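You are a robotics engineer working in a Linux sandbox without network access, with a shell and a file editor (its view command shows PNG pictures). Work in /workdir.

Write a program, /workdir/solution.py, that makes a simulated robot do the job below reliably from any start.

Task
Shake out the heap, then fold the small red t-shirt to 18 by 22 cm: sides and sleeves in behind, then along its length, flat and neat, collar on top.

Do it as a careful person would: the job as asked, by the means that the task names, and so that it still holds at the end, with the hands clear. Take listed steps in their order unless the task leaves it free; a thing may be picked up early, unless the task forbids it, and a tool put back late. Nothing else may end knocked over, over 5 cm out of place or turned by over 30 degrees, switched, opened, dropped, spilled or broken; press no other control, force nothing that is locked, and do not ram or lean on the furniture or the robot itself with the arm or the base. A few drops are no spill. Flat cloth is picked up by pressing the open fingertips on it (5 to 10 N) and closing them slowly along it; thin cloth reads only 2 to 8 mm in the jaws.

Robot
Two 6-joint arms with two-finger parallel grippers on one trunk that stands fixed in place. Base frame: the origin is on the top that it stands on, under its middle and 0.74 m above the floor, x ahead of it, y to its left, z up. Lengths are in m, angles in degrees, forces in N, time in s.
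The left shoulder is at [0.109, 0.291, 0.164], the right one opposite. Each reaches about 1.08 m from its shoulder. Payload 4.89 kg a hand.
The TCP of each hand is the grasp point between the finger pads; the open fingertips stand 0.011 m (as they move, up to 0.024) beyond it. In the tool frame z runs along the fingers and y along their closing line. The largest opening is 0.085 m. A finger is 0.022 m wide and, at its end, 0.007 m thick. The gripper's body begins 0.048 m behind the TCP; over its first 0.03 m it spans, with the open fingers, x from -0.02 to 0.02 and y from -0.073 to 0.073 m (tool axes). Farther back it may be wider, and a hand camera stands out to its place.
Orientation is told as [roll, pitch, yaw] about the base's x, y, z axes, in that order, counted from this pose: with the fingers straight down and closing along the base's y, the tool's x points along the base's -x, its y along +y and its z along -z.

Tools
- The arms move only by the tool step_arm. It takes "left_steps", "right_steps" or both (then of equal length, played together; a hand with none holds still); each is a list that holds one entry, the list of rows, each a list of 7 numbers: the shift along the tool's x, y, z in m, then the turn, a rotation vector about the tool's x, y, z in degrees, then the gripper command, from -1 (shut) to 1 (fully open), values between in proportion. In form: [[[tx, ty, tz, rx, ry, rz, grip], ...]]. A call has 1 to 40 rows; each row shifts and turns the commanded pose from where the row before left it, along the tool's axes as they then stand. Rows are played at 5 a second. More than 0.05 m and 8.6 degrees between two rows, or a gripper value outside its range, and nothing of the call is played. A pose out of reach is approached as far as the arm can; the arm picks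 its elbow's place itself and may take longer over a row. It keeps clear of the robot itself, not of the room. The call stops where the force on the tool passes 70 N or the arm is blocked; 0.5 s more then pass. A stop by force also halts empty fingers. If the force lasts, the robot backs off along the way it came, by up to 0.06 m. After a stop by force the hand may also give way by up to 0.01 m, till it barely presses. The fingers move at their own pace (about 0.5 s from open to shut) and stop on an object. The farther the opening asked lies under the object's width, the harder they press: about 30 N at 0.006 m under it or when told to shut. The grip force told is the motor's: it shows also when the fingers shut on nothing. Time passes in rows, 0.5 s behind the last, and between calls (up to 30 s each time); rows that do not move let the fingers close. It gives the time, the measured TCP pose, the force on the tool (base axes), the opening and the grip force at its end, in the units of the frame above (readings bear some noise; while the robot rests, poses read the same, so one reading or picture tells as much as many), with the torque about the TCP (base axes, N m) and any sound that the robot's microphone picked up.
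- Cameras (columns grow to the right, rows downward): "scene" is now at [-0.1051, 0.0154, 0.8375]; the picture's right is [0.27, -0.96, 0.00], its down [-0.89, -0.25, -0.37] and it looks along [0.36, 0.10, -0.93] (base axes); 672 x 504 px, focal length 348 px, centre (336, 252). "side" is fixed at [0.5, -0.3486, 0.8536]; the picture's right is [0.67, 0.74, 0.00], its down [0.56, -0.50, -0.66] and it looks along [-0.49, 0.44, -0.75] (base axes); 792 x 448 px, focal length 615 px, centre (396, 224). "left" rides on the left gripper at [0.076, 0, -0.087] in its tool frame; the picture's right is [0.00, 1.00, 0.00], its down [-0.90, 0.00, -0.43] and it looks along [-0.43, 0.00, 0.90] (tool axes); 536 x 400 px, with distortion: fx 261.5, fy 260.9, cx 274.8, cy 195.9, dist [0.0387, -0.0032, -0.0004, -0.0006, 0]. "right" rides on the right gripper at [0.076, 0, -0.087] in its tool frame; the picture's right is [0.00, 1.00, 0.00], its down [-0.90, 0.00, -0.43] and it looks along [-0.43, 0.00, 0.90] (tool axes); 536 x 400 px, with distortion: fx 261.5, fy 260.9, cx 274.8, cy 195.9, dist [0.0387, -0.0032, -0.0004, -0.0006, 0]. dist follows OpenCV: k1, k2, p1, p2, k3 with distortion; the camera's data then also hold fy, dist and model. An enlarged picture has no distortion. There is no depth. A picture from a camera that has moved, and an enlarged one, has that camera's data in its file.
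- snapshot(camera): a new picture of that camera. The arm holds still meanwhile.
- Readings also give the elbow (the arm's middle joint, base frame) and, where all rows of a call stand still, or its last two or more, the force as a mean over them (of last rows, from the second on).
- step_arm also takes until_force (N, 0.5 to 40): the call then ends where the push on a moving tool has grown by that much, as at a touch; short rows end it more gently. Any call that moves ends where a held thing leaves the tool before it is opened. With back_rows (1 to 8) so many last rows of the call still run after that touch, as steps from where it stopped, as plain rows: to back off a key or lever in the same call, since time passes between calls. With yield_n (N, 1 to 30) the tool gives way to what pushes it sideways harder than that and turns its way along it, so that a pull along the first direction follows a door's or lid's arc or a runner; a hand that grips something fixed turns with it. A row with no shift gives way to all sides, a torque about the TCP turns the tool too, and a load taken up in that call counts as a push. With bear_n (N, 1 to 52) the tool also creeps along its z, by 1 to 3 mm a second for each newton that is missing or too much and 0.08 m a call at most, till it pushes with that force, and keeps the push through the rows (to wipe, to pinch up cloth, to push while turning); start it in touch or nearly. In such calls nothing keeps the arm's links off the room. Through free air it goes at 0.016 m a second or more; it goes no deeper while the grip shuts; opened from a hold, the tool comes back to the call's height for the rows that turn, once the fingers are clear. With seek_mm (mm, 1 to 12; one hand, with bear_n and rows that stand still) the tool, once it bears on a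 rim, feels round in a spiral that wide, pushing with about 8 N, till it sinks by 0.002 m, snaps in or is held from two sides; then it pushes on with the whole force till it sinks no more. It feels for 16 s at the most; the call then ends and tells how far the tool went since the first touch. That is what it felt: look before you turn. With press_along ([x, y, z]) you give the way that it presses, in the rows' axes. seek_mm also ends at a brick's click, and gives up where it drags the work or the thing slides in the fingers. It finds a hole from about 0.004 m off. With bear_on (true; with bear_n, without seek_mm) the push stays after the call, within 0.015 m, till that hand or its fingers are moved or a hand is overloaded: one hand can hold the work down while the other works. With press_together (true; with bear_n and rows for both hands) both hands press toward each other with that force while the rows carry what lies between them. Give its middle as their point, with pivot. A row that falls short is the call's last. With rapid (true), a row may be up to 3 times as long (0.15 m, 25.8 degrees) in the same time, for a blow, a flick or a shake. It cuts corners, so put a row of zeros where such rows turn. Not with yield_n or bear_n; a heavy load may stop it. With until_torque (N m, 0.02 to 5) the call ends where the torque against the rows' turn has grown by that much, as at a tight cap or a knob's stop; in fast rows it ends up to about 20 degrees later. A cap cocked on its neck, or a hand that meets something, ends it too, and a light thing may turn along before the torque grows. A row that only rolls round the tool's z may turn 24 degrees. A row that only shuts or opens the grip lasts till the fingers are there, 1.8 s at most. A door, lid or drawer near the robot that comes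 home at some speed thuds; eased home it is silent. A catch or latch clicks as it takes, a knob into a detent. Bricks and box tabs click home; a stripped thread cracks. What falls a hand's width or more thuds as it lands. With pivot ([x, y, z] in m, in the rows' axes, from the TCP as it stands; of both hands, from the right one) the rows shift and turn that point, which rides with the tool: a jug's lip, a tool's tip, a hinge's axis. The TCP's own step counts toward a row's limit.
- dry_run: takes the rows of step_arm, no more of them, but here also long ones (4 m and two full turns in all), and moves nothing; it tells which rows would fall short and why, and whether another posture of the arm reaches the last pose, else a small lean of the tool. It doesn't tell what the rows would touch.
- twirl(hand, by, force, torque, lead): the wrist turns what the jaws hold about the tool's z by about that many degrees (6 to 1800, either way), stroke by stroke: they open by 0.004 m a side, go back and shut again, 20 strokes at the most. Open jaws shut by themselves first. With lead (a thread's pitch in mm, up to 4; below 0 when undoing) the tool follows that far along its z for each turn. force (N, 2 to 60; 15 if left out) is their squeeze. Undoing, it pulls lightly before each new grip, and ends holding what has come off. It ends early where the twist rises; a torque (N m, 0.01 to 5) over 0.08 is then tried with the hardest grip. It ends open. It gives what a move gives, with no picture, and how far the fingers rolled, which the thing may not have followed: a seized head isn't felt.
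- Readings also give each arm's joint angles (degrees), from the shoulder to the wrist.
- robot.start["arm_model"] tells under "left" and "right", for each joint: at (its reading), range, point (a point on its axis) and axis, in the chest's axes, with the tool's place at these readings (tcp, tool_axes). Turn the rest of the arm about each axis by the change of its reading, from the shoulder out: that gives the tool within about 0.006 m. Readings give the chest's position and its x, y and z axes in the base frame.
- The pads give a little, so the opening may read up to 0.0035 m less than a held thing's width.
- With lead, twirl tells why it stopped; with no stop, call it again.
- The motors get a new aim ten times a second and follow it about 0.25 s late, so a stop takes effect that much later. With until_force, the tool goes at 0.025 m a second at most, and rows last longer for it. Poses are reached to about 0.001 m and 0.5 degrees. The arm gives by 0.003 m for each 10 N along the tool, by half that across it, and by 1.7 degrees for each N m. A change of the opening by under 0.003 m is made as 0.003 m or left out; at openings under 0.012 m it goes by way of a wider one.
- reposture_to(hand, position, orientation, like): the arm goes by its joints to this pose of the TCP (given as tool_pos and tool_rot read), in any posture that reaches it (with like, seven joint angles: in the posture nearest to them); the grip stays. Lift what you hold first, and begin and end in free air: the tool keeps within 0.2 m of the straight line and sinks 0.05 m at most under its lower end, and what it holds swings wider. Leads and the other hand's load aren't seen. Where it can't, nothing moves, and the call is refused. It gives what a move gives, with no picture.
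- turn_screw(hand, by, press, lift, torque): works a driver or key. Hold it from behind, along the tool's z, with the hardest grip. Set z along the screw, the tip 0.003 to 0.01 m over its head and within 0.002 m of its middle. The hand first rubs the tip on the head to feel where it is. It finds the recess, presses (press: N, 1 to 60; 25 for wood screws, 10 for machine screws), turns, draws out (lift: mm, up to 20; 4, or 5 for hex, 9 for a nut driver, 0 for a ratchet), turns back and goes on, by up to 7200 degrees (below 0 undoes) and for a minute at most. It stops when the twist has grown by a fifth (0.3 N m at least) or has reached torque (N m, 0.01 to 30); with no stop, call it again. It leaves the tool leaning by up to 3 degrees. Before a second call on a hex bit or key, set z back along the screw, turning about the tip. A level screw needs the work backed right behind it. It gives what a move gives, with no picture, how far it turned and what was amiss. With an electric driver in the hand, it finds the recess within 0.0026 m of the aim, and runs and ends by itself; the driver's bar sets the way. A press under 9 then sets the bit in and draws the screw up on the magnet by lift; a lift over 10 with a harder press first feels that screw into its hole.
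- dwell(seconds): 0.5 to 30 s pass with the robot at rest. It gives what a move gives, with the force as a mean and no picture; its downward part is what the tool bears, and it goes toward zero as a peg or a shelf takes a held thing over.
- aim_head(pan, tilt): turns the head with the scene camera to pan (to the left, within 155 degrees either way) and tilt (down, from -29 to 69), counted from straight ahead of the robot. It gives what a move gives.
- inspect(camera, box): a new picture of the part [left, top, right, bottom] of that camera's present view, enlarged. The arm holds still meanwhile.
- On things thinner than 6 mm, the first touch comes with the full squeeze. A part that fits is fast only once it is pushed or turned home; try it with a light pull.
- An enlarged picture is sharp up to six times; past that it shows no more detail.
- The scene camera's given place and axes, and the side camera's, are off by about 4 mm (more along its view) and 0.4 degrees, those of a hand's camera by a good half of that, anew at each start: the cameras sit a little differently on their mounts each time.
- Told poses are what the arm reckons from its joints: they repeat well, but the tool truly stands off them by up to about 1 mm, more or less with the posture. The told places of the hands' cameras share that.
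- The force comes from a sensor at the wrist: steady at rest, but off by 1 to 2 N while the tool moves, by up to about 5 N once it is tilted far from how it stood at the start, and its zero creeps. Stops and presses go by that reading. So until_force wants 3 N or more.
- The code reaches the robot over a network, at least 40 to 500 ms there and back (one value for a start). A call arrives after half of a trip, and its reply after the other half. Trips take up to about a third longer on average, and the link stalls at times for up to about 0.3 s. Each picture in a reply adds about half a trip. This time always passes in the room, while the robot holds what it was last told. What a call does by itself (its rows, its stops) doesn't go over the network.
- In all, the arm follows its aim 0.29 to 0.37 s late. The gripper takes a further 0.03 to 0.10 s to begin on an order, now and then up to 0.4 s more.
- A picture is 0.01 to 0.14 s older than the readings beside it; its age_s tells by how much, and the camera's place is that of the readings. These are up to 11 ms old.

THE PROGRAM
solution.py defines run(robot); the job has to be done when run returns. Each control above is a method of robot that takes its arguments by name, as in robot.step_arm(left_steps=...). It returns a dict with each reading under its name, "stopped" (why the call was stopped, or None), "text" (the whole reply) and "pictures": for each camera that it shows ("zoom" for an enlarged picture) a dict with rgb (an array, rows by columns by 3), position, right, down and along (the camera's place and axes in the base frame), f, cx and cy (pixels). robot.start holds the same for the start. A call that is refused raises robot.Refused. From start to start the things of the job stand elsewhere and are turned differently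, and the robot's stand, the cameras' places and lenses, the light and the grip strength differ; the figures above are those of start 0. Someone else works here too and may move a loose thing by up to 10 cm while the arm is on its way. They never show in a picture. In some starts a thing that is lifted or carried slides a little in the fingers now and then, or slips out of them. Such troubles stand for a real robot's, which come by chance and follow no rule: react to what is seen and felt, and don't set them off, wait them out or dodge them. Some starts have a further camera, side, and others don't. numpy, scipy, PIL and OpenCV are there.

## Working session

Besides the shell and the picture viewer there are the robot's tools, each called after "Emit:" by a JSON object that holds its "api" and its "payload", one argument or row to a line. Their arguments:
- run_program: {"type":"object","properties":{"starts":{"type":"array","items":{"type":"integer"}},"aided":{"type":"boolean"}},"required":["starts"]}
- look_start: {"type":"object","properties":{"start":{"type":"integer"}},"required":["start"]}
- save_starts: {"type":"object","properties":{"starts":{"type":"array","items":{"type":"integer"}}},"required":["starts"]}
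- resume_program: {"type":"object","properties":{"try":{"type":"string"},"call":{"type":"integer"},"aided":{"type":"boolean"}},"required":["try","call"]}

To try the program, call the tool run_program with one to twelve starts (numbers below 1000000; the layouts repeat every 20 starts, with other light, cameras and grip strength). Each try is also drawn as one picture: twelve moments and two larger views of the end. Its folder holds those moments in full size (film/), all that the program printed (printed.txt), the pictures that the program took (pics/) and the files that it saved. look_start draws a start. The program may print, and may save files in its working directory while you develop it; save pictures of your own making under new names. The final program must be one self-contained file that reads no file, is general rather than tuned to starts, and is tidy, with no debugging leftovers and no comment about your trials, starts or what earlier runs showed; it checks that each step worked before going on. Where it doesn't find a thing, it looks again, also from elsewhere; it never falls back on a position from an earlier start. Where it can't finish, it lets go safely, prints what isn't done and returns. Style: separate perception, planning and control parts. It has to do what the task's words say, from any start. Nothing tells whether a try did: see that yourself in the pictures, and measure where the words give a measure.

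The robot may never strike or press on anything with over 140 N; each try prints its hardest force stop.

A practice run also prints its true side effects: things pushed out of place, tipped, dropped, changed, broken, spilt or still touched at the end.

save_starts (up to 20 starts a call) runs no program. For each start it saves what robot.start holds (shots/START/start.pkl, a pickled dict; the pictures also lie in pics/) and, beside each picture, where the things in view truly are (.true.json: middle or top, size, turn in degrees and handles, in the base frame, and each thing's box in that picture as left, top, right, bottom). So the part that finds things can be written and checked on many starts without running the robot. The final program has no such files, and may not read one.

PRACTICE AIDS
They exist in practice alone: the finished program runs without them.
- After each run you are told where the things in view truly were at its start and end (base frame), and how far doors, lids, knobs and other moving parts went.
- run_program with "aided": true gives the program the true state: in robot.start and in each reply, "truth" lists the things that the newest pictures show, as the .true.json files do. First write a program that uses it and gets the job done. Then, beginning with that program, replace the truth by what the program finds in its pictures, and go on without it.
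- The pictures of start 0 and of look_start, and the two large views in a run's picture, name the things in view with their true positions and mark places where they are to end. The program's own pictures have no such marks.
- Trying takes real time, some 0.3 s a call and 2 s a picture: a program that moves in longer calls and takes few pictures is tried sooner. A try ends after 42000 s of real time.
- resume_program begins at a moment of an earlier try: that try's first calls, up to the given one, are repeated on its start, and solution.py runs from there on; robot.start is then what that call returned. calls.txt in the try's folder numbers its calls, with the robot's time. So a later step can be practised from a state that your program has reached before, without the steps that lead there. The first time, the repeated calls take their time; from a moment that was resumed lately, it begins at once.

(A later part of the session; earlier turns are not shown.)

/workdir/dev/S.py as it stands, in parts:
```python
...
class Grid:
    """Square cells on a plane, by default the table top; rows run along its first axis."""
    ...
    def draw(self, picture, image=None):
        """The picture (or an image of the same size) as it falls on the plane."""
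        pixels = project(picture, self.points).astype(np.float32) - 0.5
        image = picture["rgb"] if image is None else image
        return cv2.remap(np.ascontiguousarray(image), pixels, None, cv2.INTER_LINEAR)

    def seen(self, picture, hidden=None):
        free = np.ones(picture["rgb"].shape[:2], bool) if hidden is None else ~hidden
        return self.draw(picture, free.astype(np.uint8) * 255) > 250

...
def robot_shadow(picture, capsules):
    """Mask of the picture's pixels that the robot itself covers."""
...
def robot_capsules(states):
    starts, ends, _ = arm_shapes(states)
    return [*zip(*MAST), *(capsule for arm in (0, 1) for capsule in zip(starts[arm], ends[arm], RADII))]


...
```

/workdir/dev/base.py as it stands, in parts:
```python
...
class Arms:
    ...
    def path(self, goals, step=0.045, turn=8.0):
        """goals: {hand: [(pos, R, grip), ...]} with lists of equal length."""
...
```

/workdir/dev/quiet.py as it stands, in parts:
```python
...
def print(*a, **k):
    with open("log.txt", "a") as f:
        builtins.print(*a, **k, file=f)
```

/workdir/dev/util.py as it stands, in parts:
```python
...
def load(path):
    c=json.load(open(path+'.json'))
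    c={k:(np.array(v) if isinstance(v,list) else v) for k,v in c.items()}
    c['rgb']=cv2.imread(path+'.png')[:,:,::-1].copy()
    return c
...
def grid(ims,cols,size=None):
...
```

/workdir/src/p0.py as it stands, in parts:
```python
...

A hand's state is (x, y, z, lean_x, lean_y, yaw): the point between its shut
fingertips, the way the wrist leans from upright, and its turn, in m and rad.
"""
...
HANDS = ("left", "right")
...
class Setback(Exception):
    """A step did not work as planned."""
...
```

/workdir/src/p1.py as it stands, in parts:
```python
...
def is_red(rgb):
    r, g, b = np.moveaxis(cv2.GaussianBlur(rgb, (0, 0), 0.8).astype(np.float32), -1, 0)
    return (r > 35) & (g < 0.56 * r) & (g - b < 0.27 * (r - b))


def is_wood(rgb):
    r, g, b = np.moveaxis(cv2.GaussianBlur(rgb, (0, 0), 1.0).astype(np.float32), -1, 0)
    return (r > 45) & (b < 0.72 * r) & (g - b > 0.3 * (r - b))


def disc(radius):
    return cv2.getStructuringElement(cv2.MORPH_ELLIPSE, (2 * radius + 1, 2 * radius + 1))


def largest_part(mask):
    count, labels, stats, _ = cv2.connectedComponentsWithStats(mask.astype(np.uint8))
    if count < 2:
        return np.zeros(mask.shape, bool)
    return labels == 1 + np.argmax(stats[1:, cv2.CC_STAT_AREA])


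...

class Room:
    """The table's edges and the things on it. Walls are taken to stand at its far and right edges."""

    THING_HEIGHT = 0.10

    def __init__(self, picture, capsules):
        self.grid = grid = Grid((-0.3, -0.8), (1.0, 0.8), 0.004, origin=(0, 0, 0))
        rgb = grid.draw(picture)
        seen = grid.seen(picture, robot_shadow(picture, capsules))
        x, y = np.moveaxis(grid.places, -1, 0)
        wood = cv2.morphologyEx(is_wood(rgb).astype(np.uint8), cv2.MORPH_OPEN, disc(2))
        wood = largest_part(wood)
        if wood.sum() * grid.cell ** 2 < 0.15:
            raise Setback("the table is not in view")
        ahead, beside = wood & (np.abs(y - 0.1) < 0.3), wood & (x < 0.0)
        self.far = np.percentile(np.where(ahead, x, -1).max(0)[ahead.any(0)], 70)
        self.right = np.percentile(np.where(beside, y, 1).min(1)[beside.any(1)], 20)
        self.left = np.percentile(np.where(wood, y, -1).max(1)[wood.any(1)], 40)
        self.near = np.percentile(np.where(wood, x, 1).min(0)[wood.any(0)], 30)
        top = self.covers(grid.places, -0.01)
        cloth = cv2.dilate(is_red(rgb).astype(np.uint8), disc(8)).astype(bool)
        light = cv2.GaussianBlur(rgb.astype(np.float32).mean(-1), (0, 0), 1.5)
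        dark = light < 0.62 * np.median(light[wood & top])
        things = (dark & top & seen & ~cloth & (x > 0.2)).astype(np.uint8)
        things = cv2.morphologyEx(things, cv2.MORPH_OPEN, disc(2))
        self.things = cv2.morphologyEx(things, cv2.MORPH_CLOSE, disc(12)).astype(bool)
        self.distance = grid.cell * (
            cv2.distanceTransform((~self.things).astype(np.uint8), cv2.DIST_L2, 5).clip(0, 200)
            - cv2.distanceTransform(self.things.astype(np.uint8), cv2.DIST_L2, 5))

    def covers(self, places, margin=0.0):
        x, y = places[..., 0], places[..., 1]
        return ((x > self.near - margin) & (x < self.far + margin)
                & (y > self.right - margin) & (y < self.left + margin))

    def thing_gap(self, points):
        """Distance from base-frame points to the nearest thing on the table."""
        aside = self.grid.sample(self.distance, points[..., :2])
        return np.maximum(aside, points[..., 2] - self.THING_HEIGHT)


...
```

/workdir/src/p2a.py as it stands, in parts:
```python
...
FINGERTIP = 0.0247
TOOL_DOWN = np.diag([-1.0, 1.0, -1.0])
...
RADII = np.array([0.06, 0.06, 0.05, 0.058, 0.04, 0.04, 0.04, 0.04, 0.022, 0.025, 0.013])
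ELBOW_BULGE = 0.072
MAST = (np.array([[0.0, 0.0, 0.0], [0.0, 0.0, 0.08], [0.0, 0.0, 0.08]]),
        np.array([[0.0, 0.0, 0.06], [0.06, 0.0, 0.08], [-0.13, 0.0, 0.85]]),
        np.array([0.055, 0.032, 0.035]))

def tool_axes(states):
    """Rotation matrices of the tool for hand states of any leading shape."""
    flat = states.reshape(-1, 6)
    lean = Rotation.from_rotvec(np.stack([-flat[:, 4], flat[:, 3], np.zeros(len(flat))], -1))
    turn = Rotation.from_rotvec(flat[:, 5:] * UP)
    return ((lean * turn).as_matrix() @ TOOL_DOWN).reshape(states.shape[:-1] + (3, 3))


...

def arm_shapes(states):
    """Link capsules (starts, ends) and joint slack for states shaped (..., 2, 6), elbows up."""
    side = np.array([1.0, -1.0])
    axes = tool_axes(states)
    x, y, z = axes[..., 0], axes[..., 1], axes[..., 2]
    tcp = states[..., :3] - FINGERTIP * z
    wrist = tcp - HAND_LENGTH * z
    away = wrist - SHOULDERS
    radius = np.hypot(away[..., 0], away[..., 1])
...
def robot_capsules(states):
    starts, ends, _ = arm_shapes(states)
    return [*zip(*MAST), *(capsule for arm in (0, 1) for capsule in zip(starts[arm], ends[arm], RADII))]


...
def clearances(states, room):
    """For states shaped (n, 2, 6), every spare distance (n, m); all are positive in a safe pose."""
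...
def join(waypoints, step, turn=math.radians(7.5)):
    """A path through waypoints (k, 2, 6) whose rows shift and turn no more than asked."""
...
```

View /workdir/dev/v.jpg

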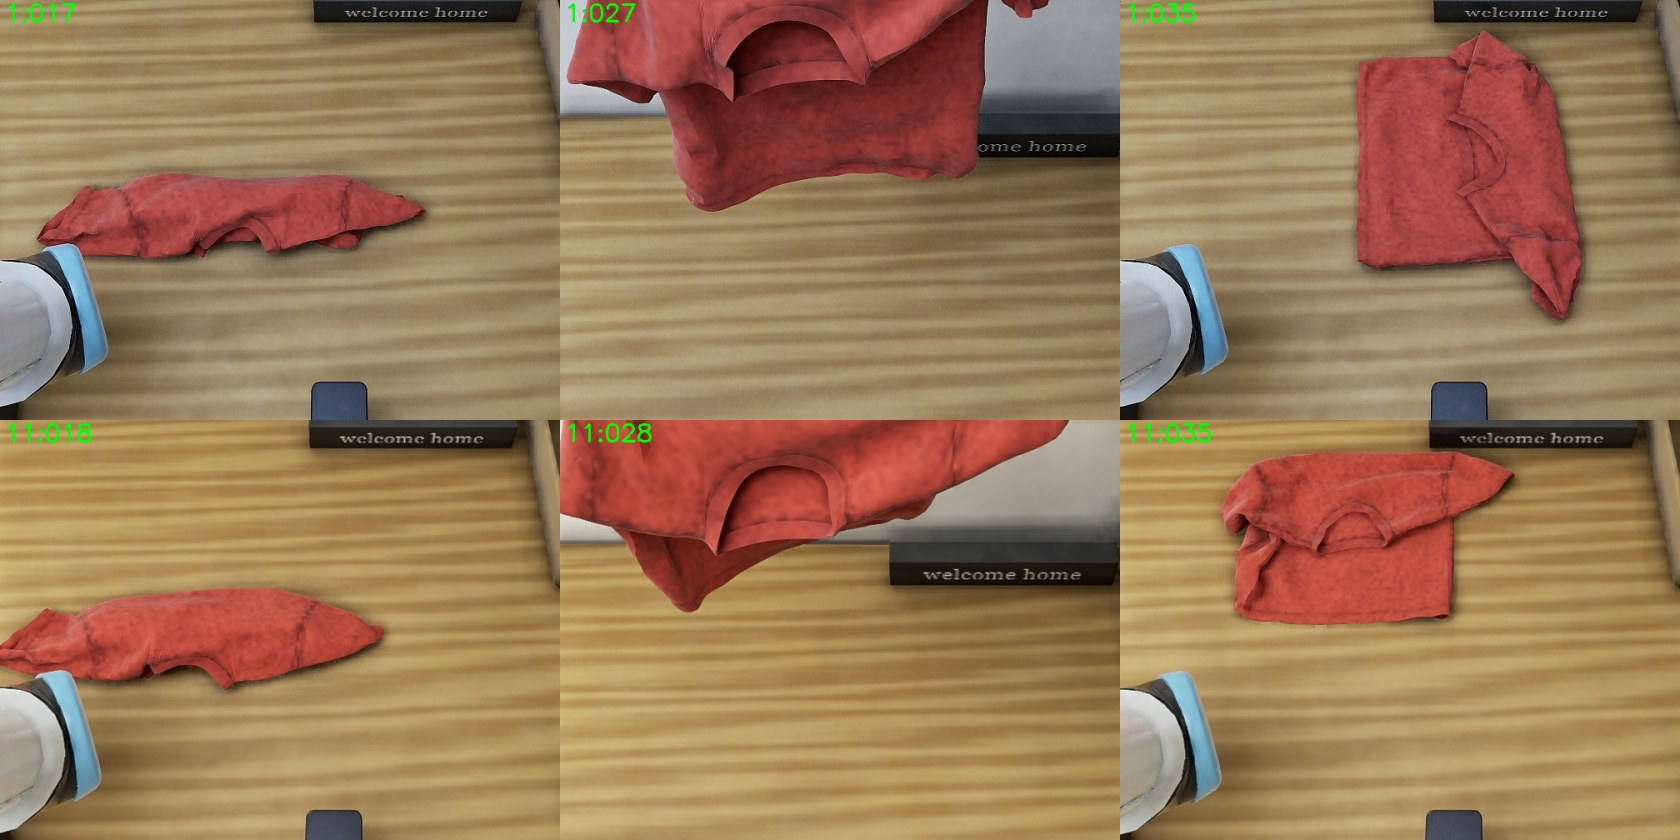

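```bash
cd /workdir; python3 - <<'E'
import re
s=open('src/p0.py').read()
s=s.replace('''A hand's state is (x, y, z, lean_x, lean_y, yaw): the point between its shut
fingertips, the way the wrist leans from upright, and its turn, in m and rad.''','''A hand's state is (x, y, z, roll, pitch, yaw) in m and rad: the point between
its shut fingertips and its orientation. Both hands make an array (2, 6), left
first, and a path is an array (rows, 2, 6).''')
open('src/p0.py','w').write(s)
s=open('src/p2a.py').read()
a=s.index('def tool_axes'); b=s.index('def arm_shapes')
s=s[:a]+'''def tool_axes(states):
    """Rotation matrices of the tool for hand states of any leading shape."""
    turns = Rotation.from_euler("xyz", states.reshape(-1, 6)[:, 3:]).as_matrix()
    return (turns @ TOOL_DOWN).reshape(states.shape[:-1] + (3, 3))


'''+s[b:]
open('src/p2a.py','w').write(s)
E
cat src/p0.py src/p1.py src/p2a.py > dev/S.py
cat > /tmp/t1.py <<'E'
import sys,re,glob; sys.path.insert(0,'/workdir/dev')
from S import *
errs=[]
for f in glob.glob('/workdir/runs/006*/log.txt'):
    t=open(f).read()
    for m in re.finditer(r'left_tool_pos: (.*)\nleft_tool_rot: (.*)\n(?:.*\n){5}left_elbow: (.*)\nright_tool_pos: (.*)\nright_tool_rot: (.*)\n(?:.*\n){5}right_elbow: (.*)',t):
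        v=[np.array(eval(x)) for x in m.groups()]
        st=np.array([np.r_[v[0],np.radians(v[1])],np.r_[v[3],np.radians(v[4])]])
        st[:,:3]+=FINGERTIP*tool_axes(st)[:,:,2]
        a,b,sl=arm_shapes(st)
        errs.append(np.r_[a[0,3]-v[2],a[1,3]-v[5]])
        if v[5][1]<-0.47: print(v[3],v[4],v[5],a[1,3].round(3),b[1,3].round(3), 'leant' in t[m.end():m.end()+200])
print(np.abs(errs).max(0),len(errs))
class R:
    far=0.635; right=-0.535
    def thing_gap(s,p): return np.ones(p.shape[:-1])
for arm in (0,1):
  for z in (0.0,0.2,0.45):
    print(HANDS[arm],z)
    ys=np.arange(0.36,-0.27,-0.04)
    print('      '+' '.join('%4d'%round(y*100) for y in ys))
    for x in np.arange(0.32,0.09,-0.04):
        row=[]
        for y in ys:
            best=None
            for lean in range(0,50,5):
                c=[]
                for d in np.arange(0,6.28,0.5236):
                    st=np.array([[0.42,0.5,0.4,0,0,0],[0.5,-0.3,0.4,0,0,0.]])
                    st[arm]=[x,y,z,np.radians(lean)*np.cos(d),np.radians(lean)*np.sin(d),0]
                    c.append(st)
                if clearances(np.array(c),R()).min(1).max()>0: best=lean;break
            row.append(best)
        print('%5.2f '%x+' '.join('%4s'%r for r in row))
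E
python3 /tmp/t1.py
```

```text
[ 0.2757 -0.1314  0.3571] [-0.3  0.  -0.2] [-0.075  -0.4951  0.56  ] [-0.075 -0.495  0.56 ] [-0.149 -0.376  0.56 ] True
[ 0.2751 -0.1204  0.3583] [-0.5 -0.2 -0.6] [-0.0649 -0.4939  0.563 ] [-0.065 -0.494  0.563] [-0.142 -0.377  0.563] True
[ 0.2777 -0.1321  0.358 ] [-0.6 -0.3 -0.5] [-0.075 -0.494  0.56 ] [-0.074 -0.494  0.56 ] [-0.148 -0.375  0.56 ] True
[ 0.1632 -0.0792  0.1012] [ 0.3 -0.2 -0.1] [ 0.0021 -0.48    0.5809] [ 0.002 -0.48   0.581] [-0.106 -0.392  0.581] True
[ 0.2769 -0.1306  0.3609] [-0.3 -0.4 -0.6] [-0.0749 -0.495   0.56  ] [-0.074 -0.495  0.56 ] [-0.148 -0.376  0.56 ] True
[ 0.275  -0.1273  0.3542] [-0.8  0.2 -0.5] [-0.0701 -0.4941  0.562 ] [-0.07  -0.494  0.562] [-0.145 -0.376  0.562] True
[ 0.2757 -0.1298  0.358 ] [-0.6  0.  -0.7] [-0.0729 -0.4951  0.561 ] [-0.073 -0.495  0.561] [-0.147 -0.376  0.561] True
[ 0.1579 -0.0912  0.0857] [ 0.1 -0.2 90.2] [-1.000e-04 -4.812e-01  5.802e-01] [ 0.001 -0.48   0.581] [-0.107 -0.391  0.581] True
[ 0.2768 -0.1309  0.3604] [-0.6 -0.3 -0.5] [-0.0738 -0.495   0.5601] [-0.073 -0.495  0.561] [-0.147 -0.376  0.561] True
[ 0.1628 -0.096   0.0864] [-0.6  0.4 89.9] [-0.0019 -0.4819  0.5801] [-0.002 -0.482  0.58 ] [-0.109 -0.392  0.58 ] True
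[ 0.276  -0.1357  0.3587] [-0.4 -0.2 -0.4] [-0.079  -0.4949  0.5591] [-0.079 -0.495  0.559] [-0.151 -0.376  0.559] True
[ 0.2051 -0.1187  0.1092] [  0.5   0.7 -88.8] [-0.0369 -0.4929  0.571 ] [-0.036 -0.493  0.571] [-0.127 -0.387  0.571] True
[ 0.2761 -0.129   0.3569] [-0.3  0.  -0.6] [-0.073  -0.4941  0.561 ] [-0.073 -0.494  0.561] [-0.147 -0.376  0.561] True
[ 0.2759 -0.1335  0.3551] [-0.3  0.2 -0.1] [-0.077  -0.4948  0.5589] [-0.077 -0.495  0.559] [-0.149 -0.375  0.559] True
[ 0.164  -0.0839  0.1009] [-0.1  0.7 44.5] [ 0.001  -0.4806  0.5809] [ 0.001 -0.481  0.581] [-0.107 -0.391  0.581] True
[ 0.2752 -0.126   0.3545] [-0.6  0.1 -0.3] [-0.07   -0.494   0.5621] [-0.069 -0.494  0.562] [-0.145 -0.376  0.562] True
[ 0.2765 -0.1332  0.3587] [-0.3 -0.2 -0.4] [-0.077  -0.4951  0.5592] [-0.077 -0.495  0.559] [-0.15  -0.375  0.559] True
[0.0007705  0.00069515 0.00088936 0.00079942 0.00079912 0.0005707 ] 39
left 0.0
        36   32   28   24   20   16   12    8    4    0   -4   -8  -12  -16  -20  -24
 0.32    0    0    0    0    0    0    0    0    0    0    0    0    0    0    0    0
 0.28   10    5    5    0    0    0    0    0    0    0    0    0    0    0    0    0
 0.24   20   15   10    5    0    0    0    0    0    0    0    0    0    0    0    0
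 0.20   35   25   15   10    5    0    0    0    0    5    0    0    0    0   10   20
 0.16 None   35   25   15    5    0    0    0   10   15   10    0    0    0   20   35
 0.12 None   40   25   15   10    0    0   10   20   30   20   10    0    5   25   45
left 0.2
        36   32   28   24   20   16   12    8    4    0   -4   -8  -12  -16  -20  -24
 0.32    0    0    0    0    0    0    0    0    0    0    0    0    0    0    0    0
 0.28    0    0    0    0    0    0    0    0    0    0    0    0    0    0    0    0
 0.24    5    0    0    0    0    0    0    0    0    0    0    0    0    0    0    0
 0.20   15   10    5    0    0    0    0    0    0    0    0    0    0    0    0    5
 0.16   30   15   10    0    0    0    0    0    0    0    0    0    0    0    5   20
 0.12 None   30   15    5    0    0    0    0    0    0    0    0    0    0   15 None
left 0.45
        36   32   28   24   20   16   12    8    4    0   -4   -8  -12  -16  -20  -24
 0.32    0    0    0    0    0    0    0    0    0    0    0    0    0    0    5   10
 0.28    0    0    0    0    0    0    0    0    0    0    0    0    0    0    0    5
 0.24    5    0    0    0    0    0    0    0    0    0    0    0    0    0    0    5
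 0.20   15   10    5    0    0    0    0    0    0    0    0    0    0    0    0    5
 0.16   20   15   10    0    0    0    0    0    0    0    0    0    0    0    5   15
 0.12   30   20   15    5    0    0    0    0    0    0    0    0    0    0   15   30
right 0.0
        36   32   28   24   20   16   12    8    4    0   -4   -8  -12  -16  -20  -24
 0.32    0    0    5    0    0    0    0    0    0    0    0    0    0    0    0    0
 0.28   10   20   25   15    0    0    0    0    0    0    0    0    0    0    0    0
 0.24   30   40   40   25    5    0    0    0    0    0    0    0    0    0    0    5
 0.20   45 None None   30   10    0    0    0    0    5    0    0    0    0   10   10
 0.16 None None None   45   25    0    0    0   10   15   10    0    0   10   15   20
 0.12 None None None   35   20    0    0   10   20   30   20   10    0   15   20   30
right 0.2
        36   32   28   24   20   16   12    8    4    0   -4   -8  -12  -16  -20  -24
 0.32    0    0    0    0    0    0    0    0    0    0    0    0    5    5    5    0
 0.28    0    0    0    0    0    0    0    0    0    0    0    5   15   15   10    5
 0.24    0   10   15   10    0    0    0    0    0    0    5   15   20   20   15    5
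 0.20   10 None None None   10    0    0    0    0    0   10   20   25   25   15   10
 0.16 None None None None   20    0    0    0    0    5   15   20   30   30   20   15
 0.12 None None None None   35   15    0    0    0   10   15   25   30   40   45 None
right 0.45
        36   32   28   24   20   16   12    8    4    0   -4   -8  -12  -16  -20  -24
 0.32   25   20   15   10    5    0    0    0    0    0    0    0    5    5    0    0
 0.28   25   20   10    5    0    0    0    0    0    0    0    5   10   10    5    0
 0.24   25   15   10    5    0    0    0    0    0    0    5   10   15   20   10    5
 0.20   20   15   10   10    5    0    0    0    0    0   10   15   20   25   15    5
 0.16   25   30   25   25   25   15    0    0    0    5   10   20   25   25   20   10
 0.12   40   40 None None   40   25    5    0    0    5   15   20   30   40   25   30
```

```bash
cd /workdir; cat > /tmp/t2.py <<'E'
import sys,re,glob; sys.path.insert(0,'/workdir/dev')
from S import *; import util
p=util.load('/workdir/runs/006_start1/pics/034_scene')
print({k:v for k,v in p.items() if k!='rgb'})
g=Grid((0.0,-0.4),(0.75,0.55),0.003)
ims=[]
for L,Rr in [([0.42,0.42,0.275,0,0,0],[0.5,-0.28,0.275,0,0,0]),([0.5,0.3,0.4,0,0,0],[0.5,-0.3,0.4,0,0,0]),([0.55,0.25,0.45,0,0,0],[0.5,-0.35,0.25,0,0,0]),([0.5,0.36,0.25,0,0,0],[0.45,-0.32,0.2,0,0,0]),([0.4,0.45,0.2,0,0,0],[0.4,-0.32,0.2,0,0,0]),([0.1,0.8,0.3,0,0,0],[0.5,-0.2,0.35,0,0,0])]:
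    st=np.array([L,Rr],float)
    sh=robot_shadow(p,robot_capsules(st)[3:])
    im=g.draw(p)[:,:,::-1].copy(); im[~g.seen(p,sh)]//=3
    P=np.array([[0.21,0.29],[0.51,0.29],[0.585,0.18],[0.51,0.13],[0.51,-0.14],[0.21,-0.14],[0.21,0.13],[0.135,0.18]])
    cv2.polylines(im,[((P-g.low)/g.cell)[:,::-1].astype(np.int32)],True,(0,255,0),1)
    ims.append(im[::-1,::-1])
cv2.imwrite('/workdir/dev/v.jpg',util.grid(ims,3,(480,380)))
E
python3 /tmp/t2.py
```

```text
{'position': array([-0.0871, -0.    ,  0.8525]), 'right': array([-7.e-04, -1.e+00,  0.e+00]), 'down': array([-8.193e-01,  6.000e-04, -5.734e-01]), 'along': array([ 5.734e-01, -4.000e-04, -8.193e-01]), 'f': 280.8, 'cx': 336.0, 'cy': 252.0, 'age_s': 0.051}
```

View /workdir/dev/v.jpg

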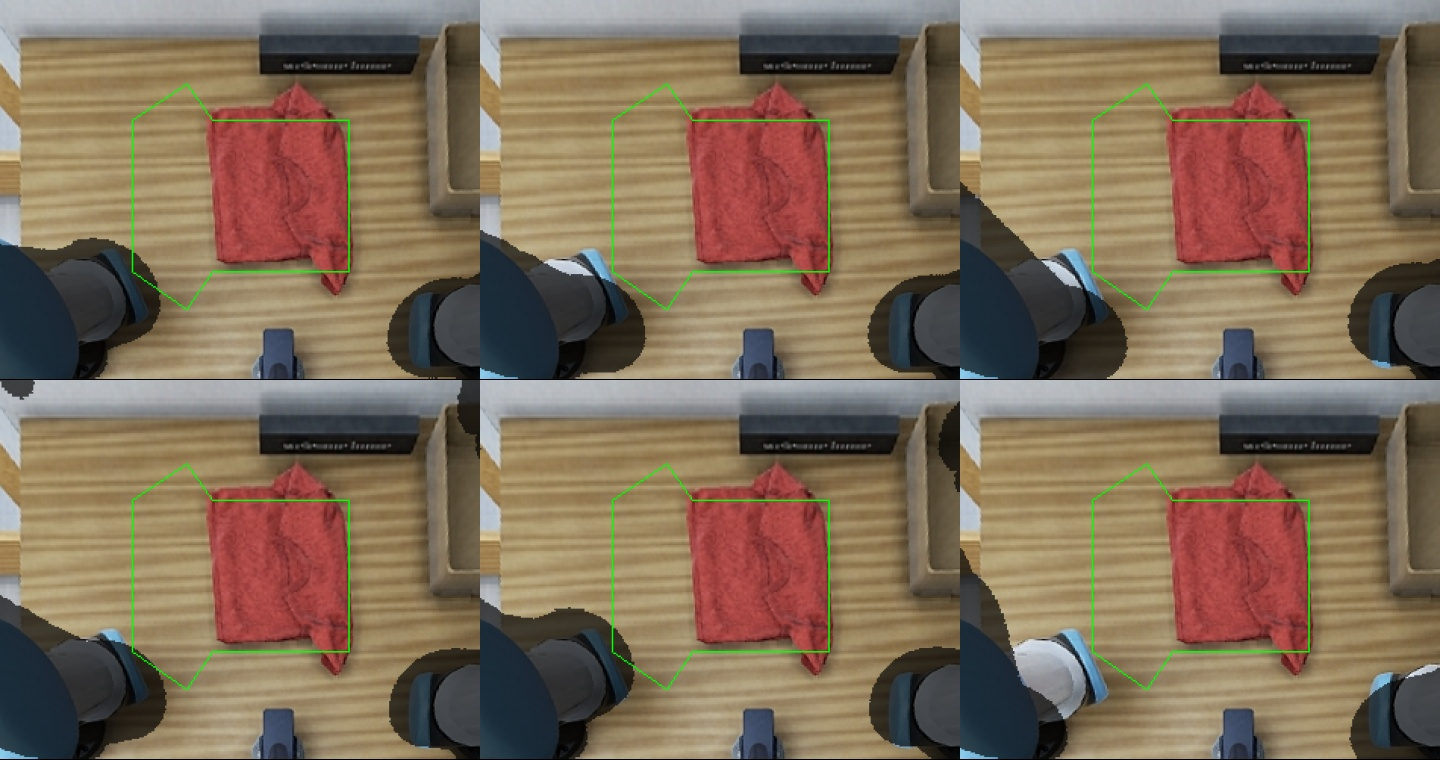

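```bash
cd /workdir; python3 - <<'E'
s=open('src/p1.py').read()
a=s.index('def is_wood'); b=s.index('def disc')
s=s[:a]+s[b:]
a=s.index('class Room'); b=s.index('    def covers')
s=s[:a]+'''class Room:
    """The table's edges and the things on it. Walls are taken to stand at its far and right edges."""

    THING_HEIGHT = 0.10

    def __init__(self, picture, capsules):
        self.grid = grid = Grid((-0.3, -0.8), (1.0, 0.8), 0.004, origin=(0, 0, 0))
        rgb = grid.draw(picture)
        seen = grid.seen(picture, robot_shadow(picture, capsules))
        x, y = np.moveaxis(grid.places, -1, 0)
        red = is_red(rgb)
        colour = cv2.GaussianBlur(rgb.astype(np.float32), (0, 0), 1.0)
        light = colour.sum(-1) + 1
        warmth = (colour[..., 0] - colour[..., 2]) / light
        bare = seen & ~red & (np.abs(x - 0.3) < 0.2) & (np.abs(y) < 0.25)
        wood = seen & (warmth > 0.68 * np.median(warmth[bare])) & (light > 100)
        wood = largest_part(cv2.morphologyEx(wood.astype(np.uint8), cv2.MORPH_OPEN, disc(2)))
        if wood.sum() * grid.cell ** 2 < 0.15:
            raise Setback("the table is not in view")
        ahead, beside = wood & (np.abs(y - 0.1) < 0.3), wood & (x < 0.05)
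        self.far = np.percentile(np.where(ahead, x, -1).max(0)[ahead.any(0)], 75)
        self.right = min(np.percentile(np.where(beside, y, 1).min(1)[beside.any(1)], 15), -0.51)
        self.left = np.percentile(np.where(wood, y, -1).max(1)[wood.any(1)], 60)
        self.near = np.percentile(np.where(wood, x, 1).min(0)[wood.any(0)], 30)
        near_cloth = cv2.dilate(red.astype(np.uint8), disc(8)).astype(bool)
        dark = (light < 0.66 * np.median(light[bare])) & seen & ~near_cloth
        dark &= self.covers(grid.places, -0.012) & (x > 0.22)
        dark = cv2.morphologyEx(dark.astype(np.uint8), cv2.MORPH_OPEN, disc(2))
        self.things = cv2.morphologyEx(dark, cv2.MORPH_CLOSE, disc(30))
        self.distance = grid.cell * (cv2.distanceTransform(1 - self.things, cv2.DIST_L2, 5).clip(0, 200)
                                     - cv2.distanceTransform(self.things, cv2.DIST_L2, 5))

'''+s[b:]
open('src/p1.py','w').write(s)
s=open('src/p2a.py').read()
s=s.replace('''    return [*zip(*MAST), *(capsule for arm in (0, 1) for capsule in zip(starts[arm], ends[arm], RADII))]''','''    return [capsule for arm in (0, 1) for capsule in zip(starts[arm], ends[arm], RADII)]''')
s=s.replace("ELBOW_BULGE = 0.072","ELBOW_BULGE = 0.07")
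open('src/p2a.py','w').write(s)
E
cat src/p0.py src/p1.py src/p2a.py > dev/S.py
cat > dev/t_room.py <<'E'
import sys,pickle,time,glob; sys.path.insert(0,'/workdir/dev')
from S import *; import util
ims=[]
def st_of(s):
    st=np.array([np.r_[s[h+'_tool_pos'],np.radians(s[h+'_tool_rot'])] for h in HANDS]); st[:,:3]+=FINGERTIP*tool_axes(st)[:,:,2]; return st
items=[]
for i in range(20):
    s=pickle.load(open(f'/workdir/shots/{i}/start.pkl','rb')); items.append((i,s['pictures']['scene'],st_of(s)))
for i in (1,2,10,12,15):
    f=sorted(glob.glob(f'/workdir/runs/006_start{i}/pics/*scene.png'))[-1][:-4]
    items.append((100+i,util.load(f),np.array([[0.42,0.42,0.275,0,0,0],[0.5,-0.28,0.275,0,0,0]])))
for i,p,st in items:
    R=Room(p,robot_capsules(st))
    c=clearances(st[None],R)
    print(i,np.round([R.near,R.far,R.right,R.left],3),c.min().round(3),c.argmin())
    im=R.grid.draw(p)[:,:,::-1].copy(); im[R.things>0]=(255,0,255); seen=R.grid.seen(p,robot_shadow(p,robot_capsules(st))); im[~seen]//=2
    ims.append(im[::-1,::-1][50:310,30:370])
cv2.imwrite('/workdir/dev/v.jpg',util.grid(ims,5))
E
python3 dev/t_room.py
```

```text
0 [-0.168  0.632 -0.532  0.388] 0.01 81
1 [-0.112  0.672 -0.528  0.575] 0.057 81
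2 [-0.1    0.668 -0.51   0.544] 0.044 81
3 [-0.112  0.676 -0.524  0.58 ] 0.037 114
4 [-0.116  0.664 -0.536  0.691] 0.044 81
5 [-0.12   0.664 -0.532  0.702] 0.054 114
6 [-0.151  0.624 -0.528  0.594] 0.008 81
7 [-0.12   0.676 -0.536  0.545] 0.058 114
8 [-0.153  0.628 -0.536  0.514] 0.006 81
9 [-0.124  0.672 -0.532  0.508] 0.048 114
10 [ 0.     0.728 -0.51   0.517] 0.037 61
11 [-0.124  0.66  -0.528  0.373] -0.019 61
12 [-0.116  0.684 -0.524  0.563] 0.058 81
13 [-0.172  0.628 -0.528  0.516] 0.002 81
14 [-0.155  0.636 -0.58   0.568] 0.052 61
15 [-0.112  0.684 -0.528  0.516] 0.052 61
16 [-0.112  0.684 -0.528  0.445] 0.069 110
17 [-0.12   0.672 -0.536  0.574] 0.05 81
18 [-0.116  0.664 -0.52   0.518] -0.016 61
19 [-0.16   0.624 -0.58   0.63 ] 0.048 81
101 [-0.116  0.672 -0.528  0.504] 0.04 114
102 [-0.116  0.672 -0.51   0.516] 0.022 114
110 [-0.068  0.732 -0.51   0.52 ] 0.022 114
112 [-0.116  0.68  -0.524  0.516] 0.036 114
115 [-0.112  0.684 -0.528  0.512] 0.04 114
```

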